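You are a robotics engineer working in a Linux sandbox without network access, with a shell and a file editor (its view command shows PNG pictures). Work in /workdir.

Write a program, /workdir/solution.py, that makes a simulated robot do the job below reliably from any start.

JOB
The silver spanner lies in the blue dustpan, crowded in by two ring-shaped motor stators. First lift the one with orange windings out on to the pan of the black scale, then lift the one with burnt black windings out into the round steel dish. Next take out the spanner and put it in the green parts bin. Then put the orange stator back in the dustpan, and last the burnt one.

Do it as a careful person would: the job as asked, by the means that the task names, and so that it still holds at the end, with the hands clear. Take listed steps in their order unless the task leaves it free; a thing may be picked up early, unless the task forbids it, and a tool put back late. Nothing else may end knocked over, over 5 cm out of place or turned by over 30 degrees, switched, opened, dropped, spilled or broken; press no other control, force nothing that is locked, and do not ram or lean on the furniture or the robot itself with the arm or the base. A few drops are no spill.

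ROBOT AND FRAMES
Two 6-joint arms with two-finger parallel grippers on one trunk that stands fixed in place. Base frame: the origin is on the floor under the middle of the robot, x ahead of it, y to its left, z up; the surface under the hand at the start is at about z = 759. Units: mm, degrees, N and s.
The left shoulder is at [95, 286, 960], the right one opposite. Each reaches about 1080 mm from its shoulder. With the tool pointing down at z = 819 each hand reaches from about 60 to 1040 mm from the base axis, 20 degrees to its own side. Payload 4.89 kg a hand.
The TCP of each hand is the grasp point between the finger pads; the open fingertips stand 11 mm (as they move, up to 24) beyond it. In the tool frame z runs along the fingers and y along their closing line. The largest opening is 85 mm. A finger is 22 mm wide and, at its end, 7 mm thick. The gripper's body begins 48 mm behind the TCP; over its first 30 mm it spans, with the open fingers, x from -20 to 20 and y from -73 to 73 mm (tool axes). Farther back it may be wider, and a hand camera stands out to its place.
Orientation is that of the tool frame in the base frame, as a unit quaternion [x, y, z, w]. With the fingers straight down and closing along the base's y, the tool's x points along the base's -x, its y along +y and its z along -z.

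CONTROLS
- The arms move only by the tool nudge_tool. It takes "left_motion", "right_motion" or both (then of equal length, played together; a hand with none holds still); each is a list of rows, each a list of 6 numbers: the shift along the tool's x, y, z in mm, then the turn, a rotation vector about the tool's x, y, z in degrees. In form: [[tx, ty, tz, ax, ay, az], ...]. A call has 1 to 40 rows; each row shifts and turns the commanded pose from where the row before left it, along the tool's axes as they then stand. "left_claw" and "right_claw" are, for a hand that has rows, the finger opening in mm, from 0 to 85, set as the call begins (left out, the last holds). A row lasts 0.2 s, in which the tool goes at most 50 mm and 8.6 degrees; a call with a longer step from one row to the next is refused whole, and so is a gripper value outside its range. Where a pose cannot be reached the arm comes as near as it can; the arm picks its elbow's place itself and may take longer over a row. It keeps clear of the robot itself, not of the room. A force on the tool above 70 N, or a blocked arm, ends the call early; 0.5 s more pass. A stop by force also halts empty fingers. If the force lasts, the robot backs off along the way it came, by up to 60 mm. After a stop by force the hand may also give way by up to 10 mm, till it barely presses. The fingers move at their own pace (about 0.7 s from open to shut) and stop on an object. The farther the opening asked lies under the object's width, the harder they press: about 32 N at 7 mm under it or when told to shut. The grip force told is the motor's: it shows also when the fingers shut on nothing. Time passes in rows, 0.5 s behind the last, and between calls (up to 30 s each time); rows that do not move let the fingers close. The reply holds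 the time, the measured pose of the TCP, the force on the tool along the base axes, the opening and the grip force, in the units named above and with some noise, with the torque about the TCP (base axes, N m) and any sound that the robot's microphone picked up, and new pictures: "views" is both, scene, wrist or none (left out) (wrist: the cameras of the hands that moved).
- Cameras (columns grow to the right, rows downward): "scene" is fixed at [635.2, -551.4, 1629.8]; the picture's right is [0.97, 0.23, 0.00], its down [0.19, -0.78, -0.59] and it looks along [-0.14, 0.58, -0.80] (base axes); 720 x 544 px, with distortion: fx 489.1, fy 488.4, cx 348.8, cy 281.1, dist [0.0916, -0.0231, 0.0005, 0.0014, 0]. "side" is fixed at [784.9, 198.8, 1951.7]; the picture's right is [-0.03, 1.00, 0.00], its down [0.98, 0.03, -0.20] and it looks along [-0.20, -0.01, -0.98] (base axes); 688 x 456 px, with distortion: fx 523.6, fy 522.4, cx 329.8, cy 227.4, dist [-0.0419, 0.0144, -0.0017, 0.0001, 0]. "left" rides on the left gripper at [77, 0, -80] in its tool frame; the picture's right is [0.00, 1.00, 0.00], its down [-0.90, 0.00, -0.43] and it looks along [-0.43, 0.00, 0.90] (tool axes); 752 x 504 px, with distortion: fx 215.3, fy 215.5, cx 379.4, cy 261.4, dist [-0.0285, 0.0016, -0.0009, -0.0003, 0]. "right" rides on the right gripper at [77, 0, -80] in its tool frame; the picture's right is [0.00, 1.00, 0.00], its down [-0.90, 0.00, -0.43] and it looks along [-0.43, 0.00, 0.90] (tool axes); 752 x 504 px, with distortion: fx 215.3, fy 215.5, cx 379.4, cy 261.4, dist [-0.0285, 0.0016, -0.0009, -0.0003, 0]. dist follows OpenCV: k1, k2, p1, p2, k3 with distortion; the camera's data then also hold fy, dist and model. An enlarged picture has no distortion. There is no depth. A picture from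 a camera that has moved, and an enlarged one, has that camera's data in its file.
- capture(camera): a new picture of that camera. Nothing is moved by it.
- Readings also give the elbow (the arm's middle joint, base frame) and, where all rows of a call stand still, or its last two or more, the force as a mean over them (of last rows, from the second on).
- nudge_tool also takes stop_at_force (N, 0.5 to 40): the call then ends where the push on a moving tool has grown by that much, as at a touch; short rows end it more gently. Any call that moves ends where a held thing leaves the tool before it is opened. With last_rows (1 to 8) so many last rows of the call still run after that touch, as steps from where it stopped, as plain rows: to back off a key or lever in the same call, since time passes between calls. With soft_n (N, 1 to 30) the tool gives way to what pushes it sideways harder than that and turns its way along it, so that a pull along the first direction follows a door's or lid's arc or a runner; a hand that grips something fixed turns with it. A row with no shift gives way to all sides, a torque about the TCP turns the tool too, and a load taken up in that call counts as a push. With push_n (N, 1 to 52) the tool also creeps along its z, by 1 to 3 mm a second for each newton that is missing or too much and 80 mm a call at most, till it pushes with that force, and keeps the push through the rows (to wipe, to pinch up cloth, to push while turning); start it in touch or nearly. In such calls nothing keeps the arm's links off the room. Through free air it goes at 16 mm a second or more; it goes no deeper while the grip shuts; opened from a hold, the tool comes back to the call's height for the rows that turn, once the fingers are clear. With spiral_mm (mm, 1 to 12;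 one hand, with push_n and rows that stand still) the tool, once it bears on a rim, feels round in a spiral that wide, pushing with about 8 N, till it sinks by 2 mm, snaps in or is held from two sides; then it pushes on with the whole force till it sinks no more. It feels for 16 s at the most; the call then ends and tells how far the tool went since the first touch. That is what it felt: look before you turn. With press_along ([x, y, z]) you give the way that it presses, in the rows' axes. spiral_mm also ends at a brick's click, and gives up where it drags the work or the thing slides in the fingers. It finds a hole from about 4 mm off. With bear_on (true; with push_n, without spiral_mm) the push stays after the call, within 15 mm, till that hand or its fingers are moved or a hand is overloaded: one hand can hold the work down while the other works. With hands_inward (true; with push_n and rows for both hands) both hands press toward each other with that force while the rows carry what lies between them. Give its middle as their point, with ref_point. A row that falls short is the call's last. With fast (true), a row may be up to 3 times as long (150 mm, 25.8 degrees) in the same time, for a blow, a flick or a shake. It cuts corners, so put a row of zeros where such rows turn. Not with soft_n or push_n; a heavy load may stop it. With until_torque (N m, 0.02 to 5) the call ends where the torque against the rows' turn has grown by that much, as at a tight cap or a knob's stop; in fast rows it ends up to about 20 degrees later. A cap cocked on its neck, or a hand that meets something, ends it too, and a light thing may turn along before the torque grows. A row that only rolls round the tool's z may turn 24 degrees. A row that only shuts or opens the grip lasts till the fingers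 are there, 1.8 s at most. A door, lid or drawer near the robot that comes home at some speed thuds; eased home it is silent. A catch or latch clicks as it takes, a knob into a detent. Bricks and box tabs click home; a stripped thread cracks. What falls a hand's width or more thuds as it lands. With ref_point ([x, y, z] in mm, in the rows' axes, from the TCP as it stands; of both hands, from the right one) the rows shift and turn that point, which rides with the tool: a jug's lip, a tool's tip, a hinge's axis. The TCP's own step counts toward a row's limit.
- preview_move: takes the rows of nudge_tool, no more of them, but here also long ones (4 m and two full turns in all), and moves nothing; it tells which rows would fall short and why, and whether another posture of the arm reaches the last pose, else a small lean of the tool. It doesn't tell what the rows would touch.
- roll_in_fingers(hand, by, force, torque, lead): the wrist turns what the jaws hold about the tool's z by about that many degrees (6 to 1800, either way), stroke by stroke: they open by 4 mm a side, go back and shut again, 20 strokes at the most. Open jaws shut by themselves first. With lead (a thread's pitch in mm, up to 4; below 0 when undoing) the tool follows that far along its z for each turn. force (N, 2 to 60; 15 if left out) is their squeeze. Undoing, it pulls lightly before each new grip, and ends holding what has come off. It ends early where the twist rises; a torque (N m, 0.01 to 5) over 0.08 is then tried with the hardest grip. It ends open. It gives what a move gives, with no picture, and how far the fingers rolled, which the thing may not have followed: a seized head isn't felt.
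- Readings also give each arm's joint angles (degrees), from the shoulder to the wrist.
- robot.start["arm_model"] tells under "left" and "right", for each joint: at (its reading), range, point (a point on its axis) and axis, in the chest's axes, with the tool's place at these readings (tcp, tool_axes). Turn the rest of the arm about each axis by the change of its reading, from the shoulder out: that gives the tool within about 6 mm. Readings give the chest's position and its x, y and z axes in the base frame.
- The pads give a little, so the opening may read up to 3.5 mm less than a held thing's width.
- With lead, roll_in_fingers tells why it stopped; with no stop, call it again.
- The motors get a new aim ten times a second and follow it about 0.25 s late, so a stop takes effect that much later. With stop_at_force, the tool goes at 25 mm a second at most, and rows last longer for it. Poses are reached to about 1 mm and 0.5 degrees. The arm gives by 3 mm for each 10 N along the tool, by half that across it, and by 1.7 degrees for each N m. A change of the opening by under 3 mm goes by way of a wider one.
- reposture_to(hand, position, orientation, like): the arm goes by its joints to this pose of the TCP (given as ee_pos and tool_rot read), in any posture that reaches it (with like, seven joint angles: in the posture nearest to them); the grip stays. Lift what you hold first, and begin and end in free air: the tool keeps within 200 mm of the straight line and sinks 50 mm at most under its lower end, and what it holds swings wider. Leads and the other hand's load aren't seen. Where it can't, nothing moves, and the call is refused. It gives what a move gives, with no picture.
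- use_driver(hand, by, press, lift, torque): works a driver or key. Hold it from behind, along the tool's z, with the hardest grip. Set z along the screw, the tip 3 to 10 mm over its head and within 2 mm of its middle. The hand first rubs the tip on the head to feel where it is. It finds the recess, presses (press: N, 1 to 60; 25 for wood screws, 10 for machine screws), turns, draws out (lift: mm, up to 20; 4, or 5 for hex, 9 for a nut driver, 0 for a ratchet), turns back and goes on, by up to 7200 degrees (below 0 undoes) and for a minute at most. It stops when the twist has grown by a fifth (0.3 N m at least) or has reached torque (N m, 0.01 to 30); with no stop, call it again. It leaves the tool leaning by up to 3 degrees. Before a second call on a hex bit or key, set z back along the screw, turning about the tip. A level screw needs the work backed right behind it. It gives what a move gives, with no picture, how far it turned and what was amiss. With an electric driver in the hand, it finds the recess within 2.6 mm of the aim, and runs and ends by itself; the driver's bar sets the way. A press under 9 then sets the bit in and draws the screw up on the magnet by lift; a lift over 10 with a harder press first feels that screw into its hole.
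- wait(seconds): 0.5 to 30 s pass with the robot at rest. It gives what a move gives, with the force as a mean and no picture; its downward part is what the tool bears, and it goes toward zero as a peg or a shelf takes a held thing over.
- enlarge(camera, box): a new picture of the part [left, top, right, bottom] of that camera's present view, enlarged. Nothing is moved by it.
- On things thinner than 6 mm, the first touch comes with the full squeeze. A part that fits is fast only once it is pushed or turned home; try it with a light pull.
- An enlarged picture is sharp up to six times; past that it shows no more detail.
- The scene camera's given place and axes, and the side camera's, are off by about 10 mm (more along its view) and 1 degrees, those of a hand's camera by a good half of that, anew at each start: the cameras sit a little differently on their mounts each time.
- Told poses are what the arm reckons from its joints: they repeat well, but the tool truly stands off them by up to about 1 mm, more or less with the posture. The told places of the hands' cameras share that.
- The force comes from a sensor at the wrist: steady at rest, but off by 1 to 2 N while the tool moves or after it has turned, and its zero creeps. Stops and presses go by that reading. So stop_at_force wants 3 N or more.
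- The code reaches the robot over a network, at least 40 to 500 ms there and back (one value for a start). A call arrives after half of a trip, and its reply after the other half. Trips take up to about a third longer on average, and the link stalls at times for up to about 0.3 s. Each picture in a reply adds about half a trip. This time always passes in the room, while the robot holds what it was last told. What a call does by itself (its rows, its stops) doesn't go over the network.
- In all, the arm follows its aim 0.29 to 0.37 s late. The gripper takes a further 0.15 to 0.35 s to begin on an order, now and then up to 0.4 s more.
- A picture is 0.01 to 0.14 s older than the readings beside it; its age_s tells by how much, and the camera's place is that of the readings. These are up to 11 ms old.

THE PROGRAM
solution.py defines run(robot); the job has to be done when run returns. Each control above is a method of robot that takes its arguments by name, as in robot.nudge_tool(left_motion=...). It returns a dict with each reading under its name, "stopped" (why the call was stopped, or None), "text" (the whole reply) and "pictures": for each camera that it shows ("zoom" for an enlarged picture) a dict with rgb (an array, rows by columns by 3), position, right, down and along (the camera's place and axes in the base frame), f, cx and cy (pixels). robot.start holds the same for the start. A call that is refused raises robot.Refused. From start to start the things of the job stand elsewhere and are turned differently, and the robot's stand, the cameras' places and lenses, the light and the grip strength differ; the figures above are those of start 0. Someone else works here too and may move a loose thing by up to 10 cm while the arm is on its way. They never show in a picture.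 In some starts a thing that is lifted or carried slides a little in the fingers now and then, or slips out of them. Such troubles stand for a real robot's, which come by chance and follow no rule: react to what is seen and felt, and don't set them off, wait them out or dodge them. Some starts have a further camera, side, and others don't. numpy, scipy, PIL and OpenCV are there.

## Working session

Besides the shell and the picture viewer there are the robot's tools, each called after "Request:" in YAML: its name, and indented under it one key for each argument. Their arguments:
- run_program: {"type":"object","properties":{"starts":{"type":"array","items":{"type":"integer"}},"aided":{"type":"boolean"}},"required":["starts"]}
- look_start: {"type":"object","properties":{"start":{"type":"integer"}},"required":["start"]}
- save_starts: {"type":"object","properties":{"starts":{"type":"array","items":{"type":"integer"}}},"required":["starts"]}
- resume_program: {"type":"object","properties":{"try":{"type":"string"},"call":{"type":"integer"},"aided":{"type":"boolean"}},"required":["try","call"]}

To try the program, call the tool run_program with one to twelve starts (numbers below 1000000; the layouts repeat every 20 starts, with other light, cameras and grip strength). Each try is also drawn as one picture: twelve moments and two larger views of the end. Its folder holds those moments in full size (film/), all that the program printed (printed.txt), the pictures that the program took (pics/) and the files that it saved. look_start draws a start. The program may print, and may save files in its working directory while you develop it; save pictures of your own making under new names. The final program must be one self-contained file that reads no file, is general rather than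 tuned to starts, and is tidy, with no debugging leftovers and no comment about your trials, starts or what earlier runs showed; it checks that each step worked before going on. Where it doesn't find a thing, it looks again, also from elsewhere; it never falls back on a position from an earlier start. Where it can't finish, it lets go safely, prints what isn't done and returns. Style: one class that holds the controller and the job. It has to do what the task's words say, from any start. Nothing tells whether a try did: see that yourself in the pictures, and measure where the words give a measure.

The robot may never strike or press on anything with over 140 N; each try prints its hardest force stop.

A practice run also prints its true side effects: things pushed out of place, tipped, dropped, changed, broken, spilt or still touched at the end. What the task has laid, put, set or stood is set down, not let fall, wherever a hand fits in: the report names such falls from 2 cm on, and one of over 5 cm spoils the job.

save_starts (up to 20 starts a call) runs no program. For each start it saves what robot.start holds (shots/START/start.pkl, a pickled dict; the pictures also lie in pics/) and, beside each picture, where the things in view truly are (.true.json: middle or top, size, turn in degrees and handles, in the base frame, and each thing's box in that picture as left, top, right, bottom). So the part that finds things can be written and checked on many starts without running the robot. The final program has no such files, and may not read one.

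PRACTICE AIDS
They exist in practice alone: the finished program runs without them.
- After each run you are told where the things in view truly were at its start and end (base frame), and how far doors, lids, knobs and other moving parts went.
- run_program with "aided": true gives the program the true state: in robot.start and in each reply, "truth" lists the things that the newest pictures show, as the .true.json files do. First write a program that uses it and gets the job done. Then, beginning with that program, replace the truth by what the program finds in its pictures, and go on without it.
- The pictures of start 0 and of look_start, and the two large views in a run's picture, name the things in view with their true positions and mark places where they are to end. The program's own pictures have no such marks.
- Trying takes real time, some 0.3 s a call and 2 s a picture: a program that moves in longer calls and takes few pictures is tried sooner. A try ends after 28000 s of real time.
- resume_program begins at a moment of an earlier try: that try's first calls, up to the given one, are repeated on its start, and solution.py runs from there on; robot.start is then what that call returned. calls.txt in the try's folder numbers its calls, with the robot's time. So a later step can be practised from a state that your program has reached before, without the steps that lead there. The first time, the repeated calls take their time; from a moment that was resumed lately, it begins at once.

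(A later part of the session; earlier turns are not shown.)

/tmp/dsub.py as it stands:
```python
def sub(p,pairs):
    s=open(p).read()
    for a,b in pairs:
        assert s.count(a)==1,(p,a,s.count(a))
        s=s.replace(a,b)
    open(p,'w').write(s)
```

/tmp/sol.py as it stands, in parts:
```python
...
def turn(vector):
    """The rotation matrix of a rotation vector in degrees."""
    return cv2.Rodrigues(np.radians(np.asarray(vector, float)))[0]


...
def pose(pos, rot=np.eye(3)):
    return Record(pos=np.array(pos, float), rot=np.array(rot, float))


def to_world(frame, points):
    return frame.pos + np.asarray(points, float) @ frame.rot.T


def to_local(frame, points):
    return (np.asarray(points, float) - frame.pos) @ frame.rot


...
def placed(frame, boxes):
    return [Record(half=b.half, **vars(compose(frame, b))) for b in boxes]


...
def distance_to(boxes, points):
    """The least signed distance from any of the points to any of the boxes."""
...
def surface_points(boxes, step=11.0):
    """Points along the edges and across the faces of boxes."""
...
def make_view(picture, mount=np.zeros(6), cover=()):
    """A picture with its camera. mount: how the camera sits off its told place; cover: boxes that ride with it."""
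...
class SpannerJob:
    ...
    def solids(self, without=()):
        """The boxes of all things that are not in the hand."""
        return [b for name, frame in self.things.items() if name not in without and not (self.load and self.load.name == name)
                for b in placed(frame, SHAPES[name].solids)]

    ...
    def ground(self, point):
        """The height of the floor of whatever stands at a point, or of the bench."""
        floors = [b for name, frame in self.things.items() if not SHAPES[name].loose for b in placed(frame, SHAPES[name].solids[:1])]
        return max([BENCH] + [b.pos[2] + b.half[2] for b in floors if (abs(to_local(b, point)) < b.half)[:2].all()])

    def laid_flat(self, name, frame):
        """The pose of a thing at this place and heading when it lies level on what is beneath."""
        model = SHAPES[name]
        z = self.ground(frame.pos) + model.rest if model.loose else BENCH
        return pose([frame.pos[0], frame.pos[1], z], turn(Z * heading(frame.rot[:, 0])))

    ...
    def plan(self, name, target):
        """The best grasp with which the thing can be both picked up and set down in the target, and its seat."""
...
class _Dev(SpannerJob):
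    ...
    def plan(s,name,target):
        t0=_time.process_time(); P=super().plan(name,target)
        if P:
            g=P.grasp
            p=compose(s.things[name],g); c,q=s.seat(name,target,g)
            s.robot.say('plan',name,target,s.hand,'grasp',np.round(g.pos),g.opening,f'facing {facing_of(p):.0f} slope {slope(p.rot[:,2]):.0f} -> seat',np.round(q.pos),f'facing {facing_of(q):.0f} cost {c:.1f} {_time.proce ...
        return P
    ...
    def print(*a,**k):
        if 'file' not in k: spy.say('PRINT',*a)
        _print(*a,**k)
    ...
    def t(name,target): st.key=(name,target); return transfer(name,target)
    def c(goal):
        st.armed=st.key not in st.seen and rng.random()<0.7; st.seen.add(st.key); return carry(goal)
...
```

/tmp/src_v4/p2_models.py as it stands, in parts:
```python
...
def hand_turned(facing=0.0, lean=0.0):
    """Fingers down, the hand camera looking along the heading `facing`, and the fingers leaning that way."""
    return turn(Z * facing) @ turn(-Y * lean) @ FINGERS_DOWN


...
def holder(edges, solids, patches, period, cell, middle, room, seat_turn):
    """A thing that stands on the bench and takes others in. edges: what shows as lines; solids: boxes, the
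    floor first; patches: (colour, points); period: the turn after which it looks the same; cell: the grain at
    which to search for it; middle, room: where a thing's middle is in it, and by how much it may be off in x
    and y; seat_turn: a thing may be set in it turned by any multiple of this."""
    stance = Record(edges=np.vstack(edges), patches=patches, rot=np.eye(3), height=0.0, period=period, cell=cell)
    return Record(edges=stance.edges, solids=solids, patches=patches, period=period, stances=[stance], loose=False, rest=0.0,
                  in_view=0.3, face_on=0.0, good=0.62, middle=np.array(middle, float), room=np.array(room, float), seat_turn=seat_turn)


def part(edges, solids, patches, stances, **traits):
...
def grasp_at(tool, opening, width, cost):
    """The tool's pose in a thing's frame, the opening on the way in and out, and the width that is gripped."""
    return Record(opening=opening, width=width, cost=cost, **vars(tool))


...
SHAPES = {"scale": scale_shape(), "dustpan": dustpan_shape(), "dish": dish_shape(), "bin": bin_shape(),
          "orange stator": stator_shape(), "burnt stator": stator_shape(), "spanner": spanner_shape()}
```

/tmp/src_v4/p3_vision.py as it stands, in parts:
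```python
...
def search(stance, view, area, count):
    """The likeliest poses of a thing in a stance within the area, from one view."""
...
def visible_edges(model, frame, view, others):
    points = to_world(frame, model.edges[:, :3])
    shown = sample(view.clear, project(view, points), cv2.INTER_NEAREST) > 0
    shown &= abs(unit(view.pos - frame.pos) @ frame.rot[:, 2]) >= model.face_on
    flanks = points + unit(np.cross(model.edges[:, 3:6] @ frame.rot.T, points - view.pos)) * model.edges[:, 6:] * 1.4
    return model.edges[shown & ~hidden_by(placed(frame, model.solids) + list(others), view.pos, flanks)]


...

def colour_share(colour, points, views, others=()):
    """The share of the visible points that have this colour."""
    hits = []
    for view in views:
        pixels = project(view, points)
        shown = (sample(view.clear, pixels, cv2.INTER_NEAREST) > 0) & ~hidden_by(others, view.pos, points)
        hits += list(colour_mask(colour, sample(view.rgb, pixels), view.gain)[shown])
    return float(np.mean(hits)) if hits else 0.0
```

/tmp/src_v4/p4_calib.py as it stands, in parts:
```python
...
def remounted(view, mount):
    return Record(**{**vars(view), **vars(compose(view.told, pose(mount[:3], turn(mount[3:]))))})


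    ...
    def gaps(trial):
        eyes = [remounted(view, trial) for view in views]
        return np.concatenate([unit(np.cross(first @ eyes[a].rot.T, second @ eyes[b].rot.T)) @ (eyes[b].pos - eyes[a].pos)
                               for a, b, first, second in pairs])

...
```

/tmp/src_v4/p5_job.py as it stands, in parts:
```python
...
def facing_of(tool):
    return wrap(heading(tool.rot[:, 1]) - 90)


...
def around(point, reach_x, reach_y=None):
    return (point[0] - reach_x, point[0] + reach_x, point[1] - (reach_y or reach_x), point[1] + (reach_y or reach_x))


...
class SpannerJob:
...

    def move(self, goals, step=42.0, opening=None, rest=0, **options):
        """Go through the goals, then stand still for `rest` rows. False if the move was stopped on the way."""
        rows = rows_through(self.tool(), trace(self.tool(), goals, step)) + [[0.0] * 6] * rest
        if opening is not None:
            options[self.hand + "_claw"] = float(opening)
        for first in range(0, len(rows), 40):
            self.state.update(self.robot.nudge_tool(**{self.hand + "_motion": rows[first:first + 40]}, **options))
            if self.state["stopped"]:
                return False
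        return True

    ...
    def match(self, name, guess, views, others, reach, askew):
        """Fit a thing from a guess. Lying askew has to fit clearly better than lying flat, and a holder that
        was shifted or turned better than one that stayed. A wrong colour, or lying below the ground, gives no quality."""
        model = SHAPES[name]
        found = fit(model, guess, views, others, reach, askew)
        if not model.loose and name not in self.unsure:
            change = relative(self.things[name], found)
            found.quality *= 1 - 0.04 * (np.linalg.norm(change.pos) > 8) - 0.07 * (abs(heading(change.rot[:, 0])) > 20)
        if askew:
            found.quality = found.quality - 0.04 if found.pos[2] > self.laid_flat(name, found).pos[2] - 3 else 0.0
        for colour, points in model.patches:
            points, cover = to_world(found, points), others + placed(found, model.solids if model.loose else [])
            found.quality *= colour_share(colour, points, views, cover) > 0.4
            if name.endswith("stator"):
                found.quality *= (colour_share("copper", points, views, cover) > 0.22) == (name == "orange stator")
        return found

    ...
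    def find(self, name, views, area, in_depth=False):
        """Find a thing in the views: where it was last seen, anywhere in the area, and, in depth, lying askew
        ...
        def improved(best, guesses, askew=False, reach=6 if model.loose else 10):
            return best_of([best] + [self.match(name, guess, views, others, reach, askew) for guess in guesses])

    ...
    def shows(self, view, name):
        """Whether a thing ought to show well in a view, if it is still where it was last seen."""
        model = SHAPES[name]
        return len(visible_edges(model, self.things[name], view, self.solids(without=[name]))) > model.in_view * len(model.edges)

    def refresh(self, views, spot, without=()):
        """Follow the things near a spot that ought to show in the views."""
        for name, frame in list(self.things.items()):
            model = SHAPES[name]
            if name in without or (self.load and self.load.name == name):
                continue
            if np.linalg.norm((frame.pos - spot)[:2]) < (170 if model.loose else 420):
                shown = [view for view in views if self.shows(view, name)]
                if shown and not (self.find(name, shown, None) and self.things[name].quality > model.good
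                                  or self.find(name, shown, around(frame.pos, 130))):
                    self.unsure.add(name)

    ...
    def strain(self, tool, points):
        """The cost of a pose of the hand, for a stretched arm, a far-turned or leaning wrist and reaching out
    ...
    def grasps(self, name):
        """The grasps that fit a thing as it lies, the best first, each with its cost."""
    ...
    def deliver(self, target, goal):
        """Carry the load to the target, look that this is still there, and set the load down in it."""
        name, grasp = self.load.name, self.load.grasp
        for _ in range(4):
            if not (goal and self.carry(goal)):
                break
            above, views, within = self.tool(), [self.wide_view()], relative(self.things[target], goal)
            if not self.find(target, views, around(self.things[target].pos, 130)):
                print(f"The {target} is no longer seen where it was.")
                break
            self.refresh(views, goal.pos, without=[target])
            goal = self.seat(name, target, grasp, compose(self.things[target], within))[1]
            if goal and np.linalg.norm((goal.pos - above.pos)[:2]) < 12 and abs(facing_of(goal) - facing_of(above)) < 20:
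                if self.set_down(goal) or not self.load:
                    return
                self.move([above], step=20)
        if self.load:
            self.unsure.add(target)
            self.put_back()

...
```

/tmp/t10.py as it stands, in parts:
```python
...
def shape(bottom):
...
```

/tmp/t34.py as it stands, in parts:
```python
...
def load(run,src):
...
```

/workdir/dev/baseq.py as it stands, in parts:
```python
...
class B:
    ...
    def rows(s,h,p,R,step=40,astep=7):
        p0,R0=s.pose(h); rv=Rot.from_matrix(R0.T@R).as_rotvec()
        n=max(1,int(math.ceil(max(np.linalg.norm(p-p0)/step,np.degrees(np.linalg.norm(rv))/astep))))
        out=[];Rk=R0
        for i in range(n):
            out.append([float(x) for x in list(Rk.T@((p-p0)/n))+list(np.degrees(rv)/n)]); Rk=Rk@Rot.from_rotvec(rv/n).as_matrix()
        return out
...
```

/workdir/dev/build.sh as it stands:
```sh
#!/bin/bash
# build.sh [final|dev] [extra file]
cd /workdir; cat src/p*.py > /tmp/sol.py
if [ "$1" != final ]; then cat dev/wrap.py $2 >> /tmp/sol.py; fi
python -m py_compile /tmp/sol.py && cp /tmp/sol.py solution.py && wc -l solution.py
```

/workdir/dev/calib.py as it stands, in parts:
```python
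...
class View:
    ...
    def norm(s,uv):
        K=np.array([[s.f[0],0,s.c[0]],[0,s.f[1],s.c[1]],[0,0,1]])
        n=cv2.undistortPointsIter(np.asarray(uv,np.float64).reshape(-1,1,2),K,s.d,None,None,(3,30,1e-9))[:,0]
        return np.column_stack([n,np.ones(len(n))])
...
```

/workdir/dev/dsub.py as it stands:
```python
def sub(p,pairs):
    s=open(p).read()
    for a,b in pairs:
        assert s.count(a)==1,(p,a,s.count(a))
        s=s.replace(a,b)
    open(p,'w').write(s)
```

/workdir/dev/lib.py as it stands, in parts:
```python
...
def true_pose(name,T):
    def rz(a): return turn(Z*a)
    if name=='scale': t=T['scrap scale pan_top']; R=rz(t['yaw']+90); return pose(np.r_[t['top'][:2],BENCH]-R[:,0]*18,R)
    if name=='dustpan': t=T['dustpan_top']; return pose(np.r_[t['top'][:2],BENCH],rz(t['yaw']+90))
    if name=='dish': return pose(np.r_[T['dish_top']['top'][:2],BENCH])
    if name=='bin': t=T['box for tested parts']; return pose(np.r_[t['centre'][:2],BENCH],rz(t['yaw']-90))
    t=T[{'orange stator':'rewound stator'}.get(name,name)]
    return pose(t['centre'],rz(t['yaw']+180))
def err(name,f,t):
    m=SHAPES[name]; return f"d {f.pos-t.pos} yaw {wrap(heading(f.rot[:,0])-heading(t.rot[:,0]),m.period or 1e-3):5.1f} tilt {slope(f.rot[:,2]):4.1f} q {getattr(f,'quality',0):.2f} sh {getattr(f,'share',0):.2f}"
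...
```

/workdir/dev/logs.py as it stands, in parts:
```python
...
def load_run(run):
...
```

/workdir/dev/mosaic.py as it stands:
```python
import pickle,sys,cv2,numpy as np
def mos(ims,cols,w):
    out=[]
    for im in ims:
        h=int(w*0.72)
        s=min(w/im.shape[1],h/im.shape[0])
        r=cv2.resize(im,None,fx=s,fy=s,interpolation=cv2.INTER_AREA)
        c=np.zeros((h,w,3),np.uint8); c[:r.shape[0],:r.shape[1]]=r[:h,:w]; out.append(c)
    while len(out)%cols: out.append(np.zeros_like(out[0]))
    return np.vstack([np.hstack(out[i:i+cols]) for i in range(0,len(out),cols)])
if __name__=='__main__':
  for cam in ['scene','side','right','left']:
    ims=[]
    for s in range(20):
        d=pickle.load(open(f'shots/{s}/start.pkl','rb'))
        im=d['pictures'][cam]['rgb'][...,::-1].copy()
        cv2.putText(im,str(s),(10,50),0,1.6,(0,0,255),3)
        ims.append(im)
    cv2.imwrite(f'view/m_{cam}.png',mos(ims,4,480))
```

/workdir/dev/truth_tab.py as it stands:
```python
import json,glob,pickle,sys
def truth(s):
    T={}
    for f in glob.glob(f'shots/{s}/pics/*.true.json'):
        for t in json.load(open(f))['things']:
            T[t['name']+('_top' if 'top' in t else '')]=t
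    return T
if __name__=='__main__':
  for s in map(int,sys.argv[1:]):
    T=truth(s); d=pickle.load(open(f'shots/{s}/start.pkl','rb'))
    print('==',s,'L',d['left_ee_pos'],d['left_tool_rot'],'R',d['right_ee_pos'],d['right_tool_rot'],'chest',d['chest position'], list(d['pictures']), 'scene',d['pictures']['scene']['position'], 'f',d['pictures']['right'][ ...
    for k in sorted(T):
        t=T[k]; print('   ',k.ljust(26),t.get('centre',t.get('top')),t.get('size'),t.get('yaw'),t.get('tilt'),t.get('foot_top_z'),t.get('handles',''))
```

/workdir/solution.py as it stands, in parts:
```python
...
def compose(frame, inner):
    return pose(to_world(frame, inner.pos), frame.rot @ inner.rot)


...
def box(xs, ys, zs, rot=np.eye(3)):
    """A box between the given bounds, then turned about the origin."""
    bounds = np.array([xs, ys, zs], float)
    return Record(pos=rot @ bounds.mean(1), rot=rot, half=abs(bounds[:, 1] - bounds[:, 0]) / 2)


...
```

View /workdir/view/a.png

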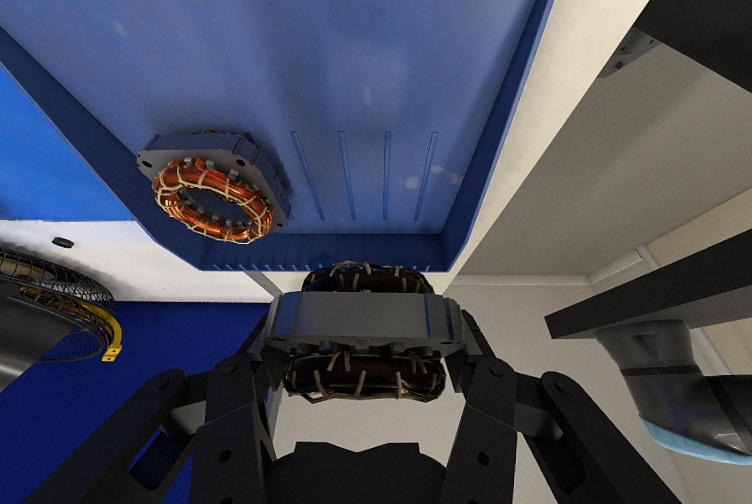

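```bash
cd /workdir; cat > /tmp/e1.py <<'E'
import sys; sys.path.insert(0,'dev')
from dsub import sub
sub('src/p3_vision.py',[('''def colour_share(colour, points, views, others=()):
    """The share of the visible points that have this colour."""''','''def colour_share(colour, points, views, others, unseen=0.0):
    """The share of the visible points that have this colour; `unseen` if none is visible."""'''),
('''    return float(np.mean(hits)) if hits else 0.0
''','''    return float(np.mean(hits)) if hits else unseen
''')])
sub('src/p5_job.py',[('''        for colour, points in model.patches:
            points, cover = to_world(found, points), others + placed(found, model.solids if model.loose else [])
            found.quality *= colour_share(colour, points, views, cover) > 0.4
''','''        for index, (colour, points) in enumerate(model.patches):
            points, cover = to_world(found, points), others + placed(found, model.solids if model.loose else [])
            found.quality *= colour_share(colour, points, views, cover, unseen=float(index > 0)) > 0.4
'''),
('''            if not self.find(target, views, around(self.things[target].pos, 130)):
''','''            if not self.find(target, views, around(self.things[target].pos, 130)) and self.shows(views[0], target):
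''')])
sub('src/p2_models.py',[("floor first; patches: (colour, points); period:","floor first; patches: (colour, points), of which the first has to show; period:")])
E
python /tmp/e1.py; cat dev/lib.py | head -40; sed -n 20,34p src/p2_models.py >/dev/null; grep -n "patches: (colour" -A3 src/p2_models.py
```

```text
import pickle,sys,time,glob
for f in sorted(glob.glob('/workdir/src/p[1-5]*.py')): exec(compile(open(f).read(),f,'exec'))
np.set_printoptions(precision=1,suppress=True,linewidth=200)
from truth_tab import truth
from mosaic import mos
import cal2
def true_pose(name,T):
    def rz(a): return turn(Z*a)
    if name=='scale': t=T['scrap scale pan_top']; R=rz(t['yaw']+90); return pose(np.r_[t['top'][:2],BENCH]-R[:,0]*18,R)
    if name=='dustpan': t=T['dustpan_top']; return pose(np.r_[t['top'][:2],BENCH],rz(t['yaw']+90))
    if name=='dish': return pose(np.r_[T['dish_top']['top'][:2],BENCH])
    if name=='bin': t=T['box for tested parts']; return pose(np.r_[t['centre'][:2],BENCH],rz(t['yaw']-90))
    t=T[{'orange stator':'rewound stator'}.get(name,name)]
    return pose(t['centre'],rz(t['yaw']+180))
def err(name,f,t):
    m=SHAPES[name]; return f"d {f.pos-t.pos} yaw {wrap(heading(f.rot[:,0])-heading(t.rot[:,0]),m.period or 1e-3):5.1f} tilt {slope(f.rot[:,2]):4.1f} q {getattr(f,'quality',0):.2f} sh {getattr(f,'share',0):.2f}"
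def draw(view,model,frame,im=None,others=(),crop=None):
    if im is None: im=view.rgb[...,::-1].copy()
    e=visible_edges(model,frame,view,others)
    if len(e):
        P=to_world(frame,e[:,:3]); n,off,w=match_edges(view,P,e[:,3:6]@frame.rot.T,e[:,6],1.0)
        for p,k in zip(project(view,P+n*e[:,6:]),w): cv2.circle(im,(int(p[0]*8),int(p[1]*8)),10,(0,255,0) if k>.4 else (0,0,255),-1,cv2.LINE_AA,3)
    return im
_c={}
def load_old(s):
    """views of the first aided runs: list of (tag,hand,view,truth)"""
    L=pickle.load(open(f'/workdir/runs/004_start{s}/log.pkl','rb'))
    fix={h:cal2.calibrate([cal2.View(o['pictures'][h]) for t,o in L if t.startswith('cal') or t=='start'],(420,1000,-650,900))[0] for h in('right','left')}
    T=truth(s); out=[]; last={}
    for t,o in L:
        if 'right_ee_pos' in o: last=o
        for x in o.get('truth') or []: T=dict(T); T[x['name']+('_top' if 'top' in x else '')]=x
        for c,p in o.get('pictures',{}).items():
            h=min(('left','right'),key=lambda h:np.linalg.norm(np.array(last[h+'_ee_pos'])-p['position']))
            if c in('scene','side'): continue
            tool=pose(last[h+'_ee_pos'],Rotation.from_quat(last[h+'_tool_rot']).as_matrix())
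            cover=placed(tool,hand_solids(min(85,last[h+'_width']))[:8])
            out.append((t,h,(p,fix[h],cover),T))
    return out
71:    floor first; patches: (colour, points), of which the first has to show; period: the turn after which it looks the same; cell: the grain at
72-    which to search for it; middle, room: where a thing's middle is in it, and by how much it may be off in x
73-    and y; seat_turn: a thing may be set in it turned by any multiple of this."""
74-    stance = Record(edges=np.vstack(edges), patches=patches, rot=np.eye(3), height=0.0, period=period, cell=cell)
```

```bash
cd /workdir; cat > /tmp/e2.py <<'E'
import sys; sys.path.insert(0,'dev')
from dsub import sub
sub('src/p2_models.py',[('''    floor first; patches: (colour, points), of which the first has to show; period: the turn after which it looks the same; cell: the grain at
    which to search for it; middle, room: where a thing's middle is in it, and by how much it may be off in x
    and y; seat_turn: a thing may be set in it turned by any multiple of this."""
''','''    floor first; patches: (colour, points), of which the first has to show; period: the turn after which it looks
    the same; cell: the grain at which to search for it; middle, room: where a thing's middle is in it, and by how
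    much it may be off in x and y; seat_turn: a thing may be set in it turned by any multiple of this."""
''')])
E
python /tmp/e2.py; cat > /tmp/t41.py <<'E'
import sys; sys.path.insert(0,'/workdir/dev')
from logs import *
V=load_run('021_start310')
v=[x for x in V if x.i==239][0]
job=SpannerJob.__new__(SpannerJob); job.things={k:true_pose(k,v.T) for k in SHAPES if k!='burnt stator'}; job.unsure=set(); job.load=None
view=make_view(*v.args); t=job.things['dustpan']
print(job.shows(view,'dustpan'), job.find('dustpan',[view],around(t.pos,130)), err('dustpan',job.things['dustpan'],t))
V=load_run('021_start301')
z=[x for x in V if x.kind=='enlarge' and 73<x.i<84]
cv2.imwrite('/workdir/view/a.png',np.hstack([x.args[0]['rgb'] for x in z[-2:]])[:,:,::-1])
print(z[-1].T['burnt stator'], z[-1].T['dish_top'])
E
python /tmp/t41.py; grep -n "^\[ 8[0-5]" runs/021_start301/dev.txt
```

```text
True True d [-0.82 -2.62  0.  ] yaw   0.1 tilt  0.0 q 0.69 sh 0.00
{'name': 'burnt stator', 'centre': [637.0, 226.0, 810.0], 'size': [73.0, 73.0, 46.0], 'yaw': -34.0, 'tilt': 90, 'foot_top_z': [773.0, 846.0]} {'name': 'dish', 'top': [651.0, 217.0, 773.0], 'size': [94.0, 94.0], 'yaw': -85.0}
95:[ 80  148.5]  move l 6 {'left_claw': 85.0} [624.7, 247.0, 949.7] w 85.1 F [-0.4, -0.4, -0.7] 
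96:[ 82  148.5] find dustpan n2  OK q 0.86 rival 0.00 tried 1 err [0.6 3.  0. ] yaw -0.1 tilt 0 0.1s
97:[ 82  148.5] find dish n2  OK q 0.71 rival 0.00 tried 1 err [1.4 3.5 0. ] yaw 0.0 tilt 0 0.1s
98:[ 82  148.5] find bin n1  OK q 0.76 rival 0.00 tried 1 err [0.7 1.7 0. ] yaw -1.5 tilt 0 0.0s
99:[ 82  148.5] find burnt stator n2 deep OK q 0.56 rival 0.30 tried 69 err [ 0.4  2.2 -0.6] yaw -0.2 tilt 90 7.4s
100:[ 83  159.9]  move l 12 {'left_claw': 85.0} [400.9, 560.5, 1078.2] w 85.1 F [-0.1, -0.3, -0.8] 
101:[ 83  159.9] PRINT No hand fits round the burnt stator as it lies and takes it to the dish.
102:[ 84  161.6]  move r 3 {'right_claw': 85.0} [399.8, -559.8, 1078.8] w 85.1 F [0.9, 0.1, 0.0] 
103:[ 85  163.1]  move l 3 {'left_claw': 85.0} [399.6, 560.3, 1078.5] w 85.1 F [-0.4, -0.1, -1.0] 
104:[ 85  163.1] PRINT No hand fits round the burnt stator as it lies and takes it to the dustpan.
```

View /workdir/view/a.png

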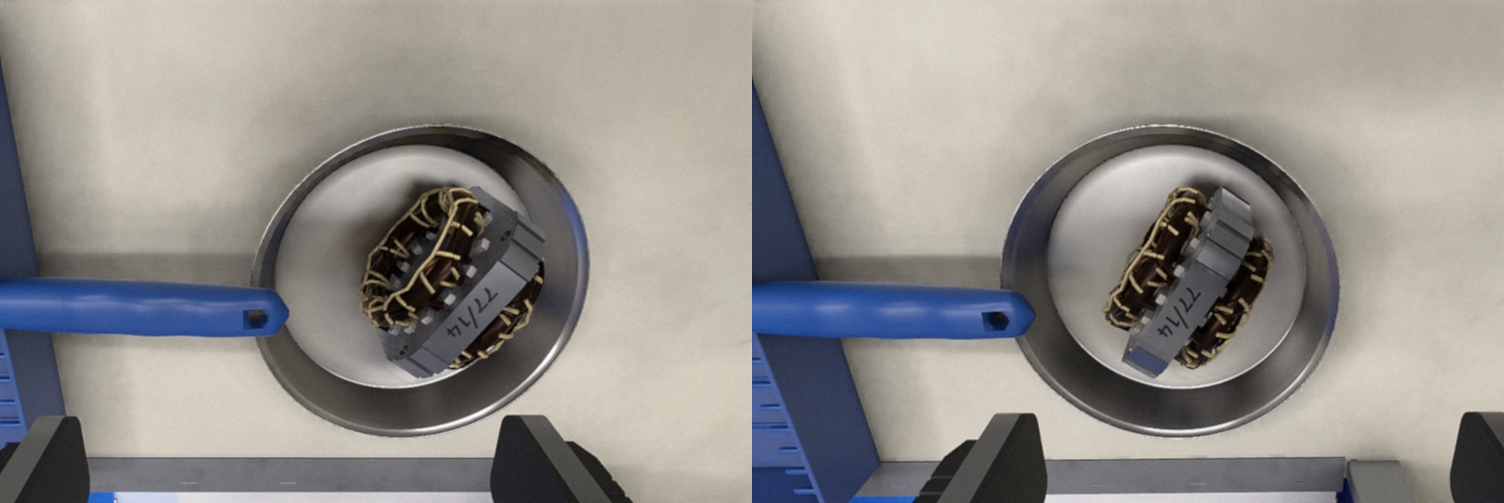

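```bash
cd /workdir; cat /tmp/t29.py | head -50; grep -n "for rise, lean" -B2 -A6 src/p2_models.py
```

```text
import sys; sys.path.insert(0,'dev')
from lib import *
class R:
    def preview_move(s,**k): return {'text':''}
for s in map(int,sys.argv[1:]):
    r=R(); r.start=pickle.load(open(f'shots/{s}/start.pkl','rb')); T=truth(s); j=SpannerJob(r); j.park=lambda:None
    j.things={n:true_pose(n,T) for n in SHAPES}; c=j.things['dustpan'].pos; j.front,j.back=c[0]-123,c[0]+115
    out=[]
    for n,t in j.STEPS:
        j.homes.setdefault(n,to_local(j.things['dustpan'],j.things[n].pos)); t0=time.time()
        g=j.plan(n,t)
        if not g: out.append('NONE'); break
        g=g.grasp; p=compose(j.things[n],g); cost,q=j.seat(n,t,g); t1=time.time()
        j.state[j.hand+'_width']=g.width; j.load=Record(name=n,grasp=g,frame=relative(p,j.things[n]))
        P=j.route(p,q); W=np.array([w.pos for w in P]); bad=sum(not j.clear_of_walls(to_world(w,hand_points(g.width))) for w in P)
        j.things[n]=compose(q,j.load.frame); j.load=None
        off=to_local(j.things[t],j.things[n].pos)
        out.append(f"{j.hand[0]} {facing_of(p):.0f}/{slope(p.rot[:,2]):.0f}>{facing_of(q):.0f} ({off[0]:.0f},{off[1]:.0f}) c{cost:.0f} ln{W[len(W)//2,0]-c[0]:.0f}"+(f' BAD{bad}' if bad else ''))
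        if n=='spanner':
            sp=np.r_[j.things[n].pos[:2],BENCH+25]; vis=[]
            for a in(-45,45):
                v=j.vantage(sp,0,a); eye=to_world(v,[77,0,-80]); pts=to_world(j.things[n],SHAPES[n].edges[:,:3])
                vis.append(f'{v.pos[0]-sp[0]:.0f}/{slope(v.rot[:,2]):.0f}:{1-hidden_by(j.solids(without=[n]),eye,pts).mean():.2f}')
            out[-1]+=' vis '+' '.join(vis)
    print(s,' | '.join(out))
160-    grasps = []
161-    for face, facing in itertools.product((pose(0 * X), pose(0 * X, turn(X * 180))), (0, 90, 180, 270)):
162:        for rise, lean in itertools.product((0, 4, 8), (0, 10, -10, 20, -20, 35, -35, 45, -45, 55, -55)):
163-            grasps.append(grasp_at(compose(face, pose(Z * rise, hand_turned(facing, lean))), 85, 73, rise + 0.05 * abs(lean)))
164-        for side in (-1, 1):
165-            rot = hand_turned(facing)     # one finger in the bore, the other on a flat of the stack
166-            grasps.append(grasp_at(compose(face, pose(Z * 14 + rot[:, 1] * 28.4 * side, rot)), 30, 16.3, 20))
167-    return part(edges, solids, [("warm", windings)], stances, lookalikes=[], in_view=0.45, face_on=0.0, good=0.58,
168-                tilt_axes=[X, Y], rest=23.4, grasps=grasps)
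```

```bash
cd /workdir; cat > /tmp/t42.py <<'E'
import sys; sys.path.insert(0,'dev')
from lib import *
class R:
    def preview_move(s,**k): return {'text':''}
import builtins
rng=np.random.default_rng(1); res={}
_p=builtins.print
for s in range(20):
    r=R(); r.start=pickle.load(open(f'shots/{s}/start.pkl','rb')); T=truth(s)
    for where in ('dish','dustpan','bench','scale'):
        j=SpannerJob(r); j.park=lambda:None
        j.things={n:true_pose(n,T) for n in SHAPES}; c=j.things['dustpan'].pos; j.front,j.back=c[0]-123,c[0]+115
        n='orange stator' if where=='scale' else 'burnt stator'; t='scale' if where=='scale' else 'dish'
        j.homes[n]=to_local(j.things['dustpan'],j.things[n].pos)
        if where!='scale': j.things['orange stator']=j.laid_flat('orange stator',j.things['scale'])
        for _ in range(200):
            if where=='dish': p=j.things['dish'].pos+np.r_[rng.uniform(-15,15,2),0]
            elif where=='scale': p=j.things['scale'].pos+np.r_[rng.uniform(-50,50,2),0]
            elif where=='dustpan': p=c+[rng.uniform(-80,0),rng.uniform(-60,50),0]
            else: p=c+[rng.uniform(-100,0),rng.uniform(100,300),0]
            f=pose([p[0],p[1],j.ground(p)+36.6],turn(Z*rng.uniform(0,360))@turn(X*90))
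            if distance_to(j.solids(without=[n]),surface_points(placed(f,SHAPES[n].solids))+Z*6)>0: break
        j.things[n]=f
        builtins.print=lambda *a,**k:None
        g=j.plan(n,t) or (where!='dustpan' and j.plan(n,'dustpan'))
        builtins.print=_p
        res.setdefault(where,[]).append((g.target[:3],int(g.grasp.width)) if g else None)
for k,v in res.items(): print(k,sum(x is not None for x in v),v)
E
time python /tmp/t42.py
```

```text
dish 13 [None, ('dis', 73), ('dis', 73), ('dis', 73), ('dis', 73), ('dis', 73), ('dis', 73), ('dis', 73), None, None, ('dis', 73), None, ('dis', 73), ('dis', 73), None, ('dis', 73), None, ('dis', 73), ('dis', 73), None]
dustpan 13 [None, ('dis', 73), ('dis', 73), ('dis', 73), ('dis', 73), None, ('dis', 73), ('dis', 73), ('dis', 73), None, ('dis', 73), ('dis', 73), ('dis', 73), ('dis', 73), ('dis', 73), None, None, ('dis', 73), None, None]
bench 9 [None, None, ('dis', 73), ('dis', 73), ('dis', 73), None, ('dis', 73), None, ('dis', 73), ('dis', 73), ('dis', 73), None, None, None, None, ('dis', 73), None, None, ('dis', 73), None]
scale 20 [('sca', 73), ('sca', 73), ('sca', 73), ('sca', 73), ('sca', 73), ('sca', 73), ('sca', 73), ('sca', 73), ('sca', 73), ('sca', 73), ('sca', 73), ('sca', 73), ('sca', 73), ('sca', 73), ('sca', 73), ('sca', 73), ('sca', 73), ('sca', 73), ('sca', 73), ('sca', 73)]
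real	1m35.429s
user	1m35.277s
sys	0m0.088s
```

```bash
cd /workdir; python - <<'E'
import sys; sys.path.insert(0,'dev')
from truth_tab import truth
print([ (truth(s)['dustpan_top']['top'][2], truth(s)['scrap scale pan_top']['top'][2]) for s in range(20)])
E
dev/build.sh final; python -m pyflakes solution.py 2>/dev/null; awk 'length>130' solution.py | wc -l; awk '{ if (length>m) m=length } END {print m}' solution.py; grep -n -i -E "start 0|trial|debug|earlier|TODO|open\(" solution.py; rm -rf /tmp/src_v5; cp -r src /tmp/src_v5
```

```text
[(764.0, 777.0), (764.0, 777.0), (764.0, 777.0), (764.0, 777.0), (765.0, 777.0), (764.0, 777.0), (764.0, 777.0), (764.0, 777.0), (764.0, 777.0), (764.0, 777.0), (764.0, 777.0), (764.0, 777.0), (764.0, 777.0), (764.0, 777.0), (764.0, 777.0), (764.0, 777.0), (764.0, 777.0), (764.0, 777.0), (764.0, 777.0), (764.0, 777.0)]
1220 solution.py
11
140
542:    def gaps(trial):
543:        eyes = [remounted(view, trial) for view in views]
556:            mount = least_squares(lambda trial: np.r_[gaps(trial), trial / [20, 20, 20, 2, 2, 2]], mount,
```

```bash
cd /workdir; awk 'length>125 {print FILENAME":"FNR": "$0}' src/p*.py
```

```text
src/p2_models.py:76:                   in_view=0.3, face_on=0.0, good=0.62, middle=np.array(middle, float), room=np.array(room, float), seat_turn=seat_turn)
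src/p2_models.py:140:     solids = [box((-113, 113), (-69, 69), (0, 3)), box((-117, -110), (-75, 75), (0, 125)), box((111, 119), (-72, 72), (0, 62))]
src/p2_models.py:163:             grasps.append(grasp_at(compose(face, pose(Z * rise, hand_turned(facing, lean))), 85, 73, rise + 0.05 * abs(lean)))
src/p3_vision.py:163:         turns = np.array([Z * (model.period > 0)] + [frame.rot @ axis for axis in (model.tilt_axes if askew else [])]) / lever
src/p3_vision.py:174:             step = np.linalg.solve(rows.T @ (rows * weights[:, None]) + 0.1 * np.eye(rows.shape[1]), rows.T @ (offsets * weights))
src/p4_calib.py:36:         return to_local(view, np.column_stack([area[0] + cells[:, 0] * cell, area[2] + cells[:, 1] * cell, np.full(len(cells), z)]))
src/p4_calib.py:46:                  cv2.erode(clear, np.ones((17, 17), np.uint8))) for rgb, clear in (level_map(view, area, z, cell) for view in views)]
src/p5_job.py:29:         count = int(np.ceil(max(np.linalg.norm(goal.pos - start.pos) / step, (abs(last - first) + np.linalg.norm(tilt)) / swing) - 1e-3))
src/p5_job.py:30:         poses += [pose(start.pos + (goal.pos - start.pos) * t, turn(Z * (first + (last - first) * t)) @ turn(tilt * t) @ base)
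src/p5_job.py:48:     return lambda points: heights[tuple(np.clip(np.round((points[:, :2] - origin) / cell), 0, np.array(heights.shape) - 1).astype(int).T)]
src/p5_job.py:133:             lane = [shifted(end, X * min(0, self.back - 35 - to_world(end, hand_points(85))[:, 0].max())) for end in (first, last)]
src/p5_job.py:152:         return [b for name, frame in self.things.items() if name not in without and not (self.load and self.load.name == name)
src/p5_job.py:174:         floors = [b for name, frame in self.things.items() if not SHAPES[name].loose for b in placed(frame, SHAPES[name].solids[:1])]
src/p5_job.py:219:         best = improved(Record(quality=0.0), guesses + [self.laid_flat(name, frame) if in_depth else frame for frame in last])
src/p5_job.py:224:                 guesses += [guess for stance in model.stances[1:] for view in views for guess in search(stance, view, area, count=3)]
src/p5_job.py:239:         return len(visible_edges(model, self.things[name], view, self.solids(without=[name]))) > model.in_view * len(model.edges)
src/p5_job.py:289:         """Get a close look at a thing: where it was last seen, from above and aslant, and failing that all along the bench."""
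src/p5_job.py:403:         offsets = [0 * X] + [turn(Z * angle) @ X * reach for reach in (4, 8, 16, 30, 50, 75, 100) for angle in range(0, 360, 45)]
src/p5_job.py:409:                 options.append((0.4 * np.linalg.norm(offset) + 0.02 * abs(facing_of(tool) - facing) + self.strain(tool, points[::7]), tool))
src/p5_job.py:455:         for along, facing, lean in itertools.product((0, -25, 25, -50, 50, -72, 72), range(-120, 121, 15), (0, 15, -15, 28, -28)):
src/p5_job.py:487:             beneath = np.mean([heights(body[:len(load)]).max() - BENCH + 10 * max(0, body[:, 0].max() - self.back + 17) for body in bodies])
src/p5_job.py:491:         levels = [max((heights(body) - body[:, 2]).max() + headroom, start.pos[2], goal.pos[2] + headroom) for body in bodies]
src/p5_job.py:529:         if self.shows(view, name) and not (self.find(name, [view], None) and np.linalg.norm(self.things[name].pos - planned.pos) < 6):
src/p5_job.py:575:         """From above the goal, feel down till the load stands, and let go. False if it was lost or met something too high up."""
```

```bash
cd /workdir; cat > /tmp/e3.py <<'E'
import sys; sys.path.insert(0,'dev')
from dsub import sub
sub('src/p2_models.py',[
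('''    return Record(edges=stance.edges, solids=solids, patches=patches, period=period, stances=[stance], loose=False, rest=0.0,
                  in_view=0.3, face_on=0.0, good=0.62, middle=np.array(middle, float), room=np.array(room, float), seat_turn=seat_turn)
''','''    return Record(edges=stance.edges, solids=solids, patches=patches, period=period, stances=[stance], loose=False,
                  rest=0.0, in_view=0.3, face_on=0.0, good=0.62,
                  middle=np.array(middle, float), room=np.array(room, float), seat_turn=seat_turn)
'''),
('''box((-117, -110), (-75, 75), (0, 125)), box((111, 119), (-72, 72), (0, 62))]''','''box((-117, -110), (-75, 75), (0, 125)),
              box((111, 119), (-72, 72), (0, 62))]'''),
('''            grasps.append(grasp_at(compose(face, pose(Z * rise, hand_turned(facing, lean))), 85, 73, rise + 0.05 * abs(lean)))
''','''            tool = compose(face, pose(Z * rise, hand_turned(facing, lean)))
            grasps.append(grasp_at(tool, 85, 73, rise + 0.05 * abs(lean)))
'''),
])
sub('src/p3_vision.py',[
('''        turns = np.array([Z * (model.period > 0)] + [frame.rot @ axis for axis in (model.tilt_axes if askew else [])]) / lever
''','''        tilts = [frame.rot @ axis for axis in model.tilt_axes] if askew else []
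        turns = np.array([Z * (model.period > 0)] + tilts) / lever
'''),
('''            step = np.linalg.solve(rows.T @ (rows * weights[:, None]) + 0.1 * np.eye(rows.shape[1]), rows.T @ (offsets * weights))
''','''            stiffness = rows.T @ (rows * weights[:, None]) + 0.1 * np.eye(rows.shape[1])
            step = np.linalg.solve(stiffness, rows.T @ (offsets * weights))
'''),
])
sub('src/p4_calib.py',[
('''        return to_local(view, np.column_stack([area[0] + cells[:, 0] * cell, area[2] + cells[:, 1] * cell, np.full(len(cells), z)]))
''','''        return to_local(view, np.column_stack([cells * cell + (area[0], area[2]), np.full(len(cells), z)]))
'''),
('''                 cv2.erode(clear, np.ones((17, 17), np.uint8))) for rgb, clear in (level_map(view, area, z, cell) for view in views)]
''','''                 cv2.erode(clear, np.ones((17, 17), np.uint8)))
                for rgb, clear in (level_map(view, area, z, cell) for view in views)]
'''),
('''    def gaps(trial):
        eyes = [remounted(view, trial) for view in views]''','''    def gaps(guess):
        eyes = [remounted(view, guess) for view in views]'''),
('''lambda trial: np.r_[gaps(trial), trial / [20''','''lambda guess: np.r_[gaps(guess), guess / [20'''),
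])
sub('src/p5_job.py',[
('''        count = int(np.ceil(max(np.linalg.norm(goal.pos - start.pos) / step, (abs(last - first) + np.linalg.norm(tilt)) / swing) - 1e-3))
        poses += [pose(start.pos + (goal.pos - start.pos) * t, turn(Z * (first + (last - first) * t)) @ turn(tilt * t) @ base)
''','''        shift = goal.pos - start.pos
        count = int(np.ceil(max(np.linalg.norm(shift) / step, (abs(last - first) + np.linalg.norm(tilt)) / swing) - 1e-3))
        poses += [pose(start.pos + shift * t, turn(Z * (first + (last - first) * t)) @ turn(tilt * t) @ base)
'''),
('''    return lambda points: heights[tuple(np.clip(np.round((points[:, :2] - origin) / cell), 0, np.array(heights.shape) - 1).astype(int).T)]
''','''    last = np.array(heights.shape) - 1
    return lambda points: heights[tuple(np.clip(np.round((points[:, :2] - origin) / cell), 0, last).astype(int).T)]
'''),
('''[:, 0].max())) for end in (first, last)]''','''[:, 0].max()))
                    for end in (first, last)]'''),
('''        return [b for name, frame in self.things.items() if name not in without and not (self.load and self.load.name == name)
''','''        return [b for name, frame in self.things.items() if name not in without and not self.holds(name)
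'''),
('''            if name in without or (self.load and self.load.name == name):
''','''            if name in without or self.holds(name):
'''),
('''    def move(self, goals,''','''    def holds(self, name):
        return bool(self.load) and self.load.name == name

    def move(self, goals,'''),
('''if not SHAPES[name].loose for b in placed(frame, SHAPES[name].solids[:1])]''','''if not SHAPES[name].loose
                  for b in placed(frame, SHAPES[name].solids[:1])]'''),
('''        best = improved(Record(quality=0.0), guesses + [self.laid_flat(name, frame) if in_depth else frame for frame in last])
''','''        unmoved = [self.laid_flat(name, frame) if in_depth else frame for frame in last]
        best = improved(Record(quality=0.0), guesses + unmoved)
'''),
('''for view in views for guess in search(stance, view, area, count=3)]''','''for view in views
                            for guess in search(stance, view, area, count=3)]'''),
('''        return len(visible_edges(model, self.things[name], view, self.solids(without=[name]))) > model.in_view * len(model.edges)
''','''        edges = visible_edges(model, self.things[name], view, self.solids(without=[name]))
        return len(edges) > model.in_view * len(model.edges)
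'''),
('''"""Get a close look at a thing: where it was last seen, from above and aslant, and failing that all along the bench."""''',
 '''"""Get a close look at a thing: where it was last seen, from above and aslant, or else all along the bench."""'''),
('''(4, 8, 16, 30, 50, 75, 100) for angle in range(0, 360, 45)]''','''(4, 8, 16, 30, 50, 75, 100)
                             for angle in range(0, 360, 45)]'''),
('''                options.append((0.4 * np.linalg.norm(offset) + 0.02 * abs(facing_of(tool) - facing) + self.strain(tool, points[::7]), tool))
''','''                detour = 0.4 * np.linalg.norm(offset) + 0.02 * abs(facing_of(tool) - facing)
                options.append((detour + self.strain(tool, points[::7]), tool))
'''),
('''range(-120, 121, 15), (0, 15, -15, 28, -28)):''','''range(-120, 121, 15),
                                                     (0, 15, -15, 28, -28)):'''),
(''' - self.back + 17) for body in bodies])''',''' - self.back + 17)
                               for body in bodies])'''),
('''goal.pos[2] + headroom) for body in bodies]''','''goal.pos[2] + headroom)
                  for body in bodies]'''),
('''        if self.shows(view, name) and not (self.find(name, [view], None) and np.linalg.norm(self.things[name].pos - planned.pos) < 6):
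''','''        if self.shows(view, name) and not (self.find(name, [view], None)
                                           and np.linalg.norm(self.things[name].pos - planned.pos) < 6):
'''),
('''"""From above the goal, feel down till the load stands, and let go. False if it was lost or met something too high up."""''',
 '''"""From above the goal, feel down till the load stands, and let go. False if it was lost or stopped too high."""'''),
])
E
python /tmp/e3.py; awk 'length>125 {print FILENAME":"FNR": "$0}' src/p*.py; dev/build.sh final; python -m pyflakes solution.py; python /tmp/t41.py | head -1; sed -n 1,6p src/p4_calib.py | cat -A | head -5; rm -rf /tmp/src_v5; cp -r src /tmp/src_v5
```

```text
1242 solution.py
True True d [-0.82 -2.62  0.  ] yaw   0.1 tilt  0.0 q 0.69 sh 0.00
$
$
def match_patches(first, second, window):$
    """Cells of two grey maps (each with its mask) that show the same detail: rows of (i, j, i, j)."""$
    half, pairs = 8, []$
python3.13: No module named pyflakes
```

```bash
cd /workdir; python - <<'E'
s=open('src/p3_vision.py').read().rstrip('\n')+'\n'; open('src/p3_vision.py','w').write(s)
E
dev/build.sh final; python - <<'E'
import re,ast
s=open('/workdir/solution.py').read()
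print(len(re.findall(r'\n\n\n\n',s)))
for m in re.finditer(r'\n*# -{20,} .*\n*',s): print(repr(m.group()[:6]),repr(m.group()[-30:]))
t=ast.parse(s)
names=[n.name for n in ast.walk(t) if isinstance(n,ast.FunctionDef)]
print('unused:',[n for n in names if len(re.findall(r'\b'+n+r'\b',s))<2])
E
rm -rf /tmp/src_v5; cp -r src /tmp/src_v5; cp solution.py /tmp/final_v5.py; md5sum solution.py
```

```text
1241 solution.py
0
'\n\n\n# -' '------------------- geometry\n\n'
'\n\n\n# -' '------------------- the hand\n\n'
'\n\n\n# -' '----------------- the things\n\n'
'\n\n# --' '--------------------- vision\n\n'
'\n\n\n# -' '---------------------- paths\n\n'
'\n\n\n# -' '- the controller and the job\n\n'
'# ----' '--------------------- moving\n\n'
'# ----' '--------------------- seeing\n\n'
'# ----' '------------------- planning\n\n'
'# ----' '------------------- handling\n\n'
'# ----' '-------------------- the job\n\n'
unused: ['__init__']
2c5a1fb48acd5970feb8985794a3b405  solution.py
```

```bash
cd /workdir; (echo; cat src/p3_vision.py) > /tmp/x && mv /tmp/x src/p3_vision.py; dev/build.sh final; grep -n -B4 -- "--- vision" solution.py; rm -rf /tmp/src_v5; cp -r src /tmp/src_v5; cp solution.py /tmp/final_v5.py; md5sum solution.py
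```

```text
1242 solution.py
313-SHAPES = {"scale": scale_shape(), "dustpan": dustpan_shape(), "dish": dish_shape(), "bin": bin_shape(),
314-          "orange stator": stator_shape(), "burnt stator": stator_shape(), "spanner": spanner_shape()}
315-
316-
317:# ---------------------------------------------------------------- vision
00109dc5d113dde61ce10217b8e9db6b  solution.py
```

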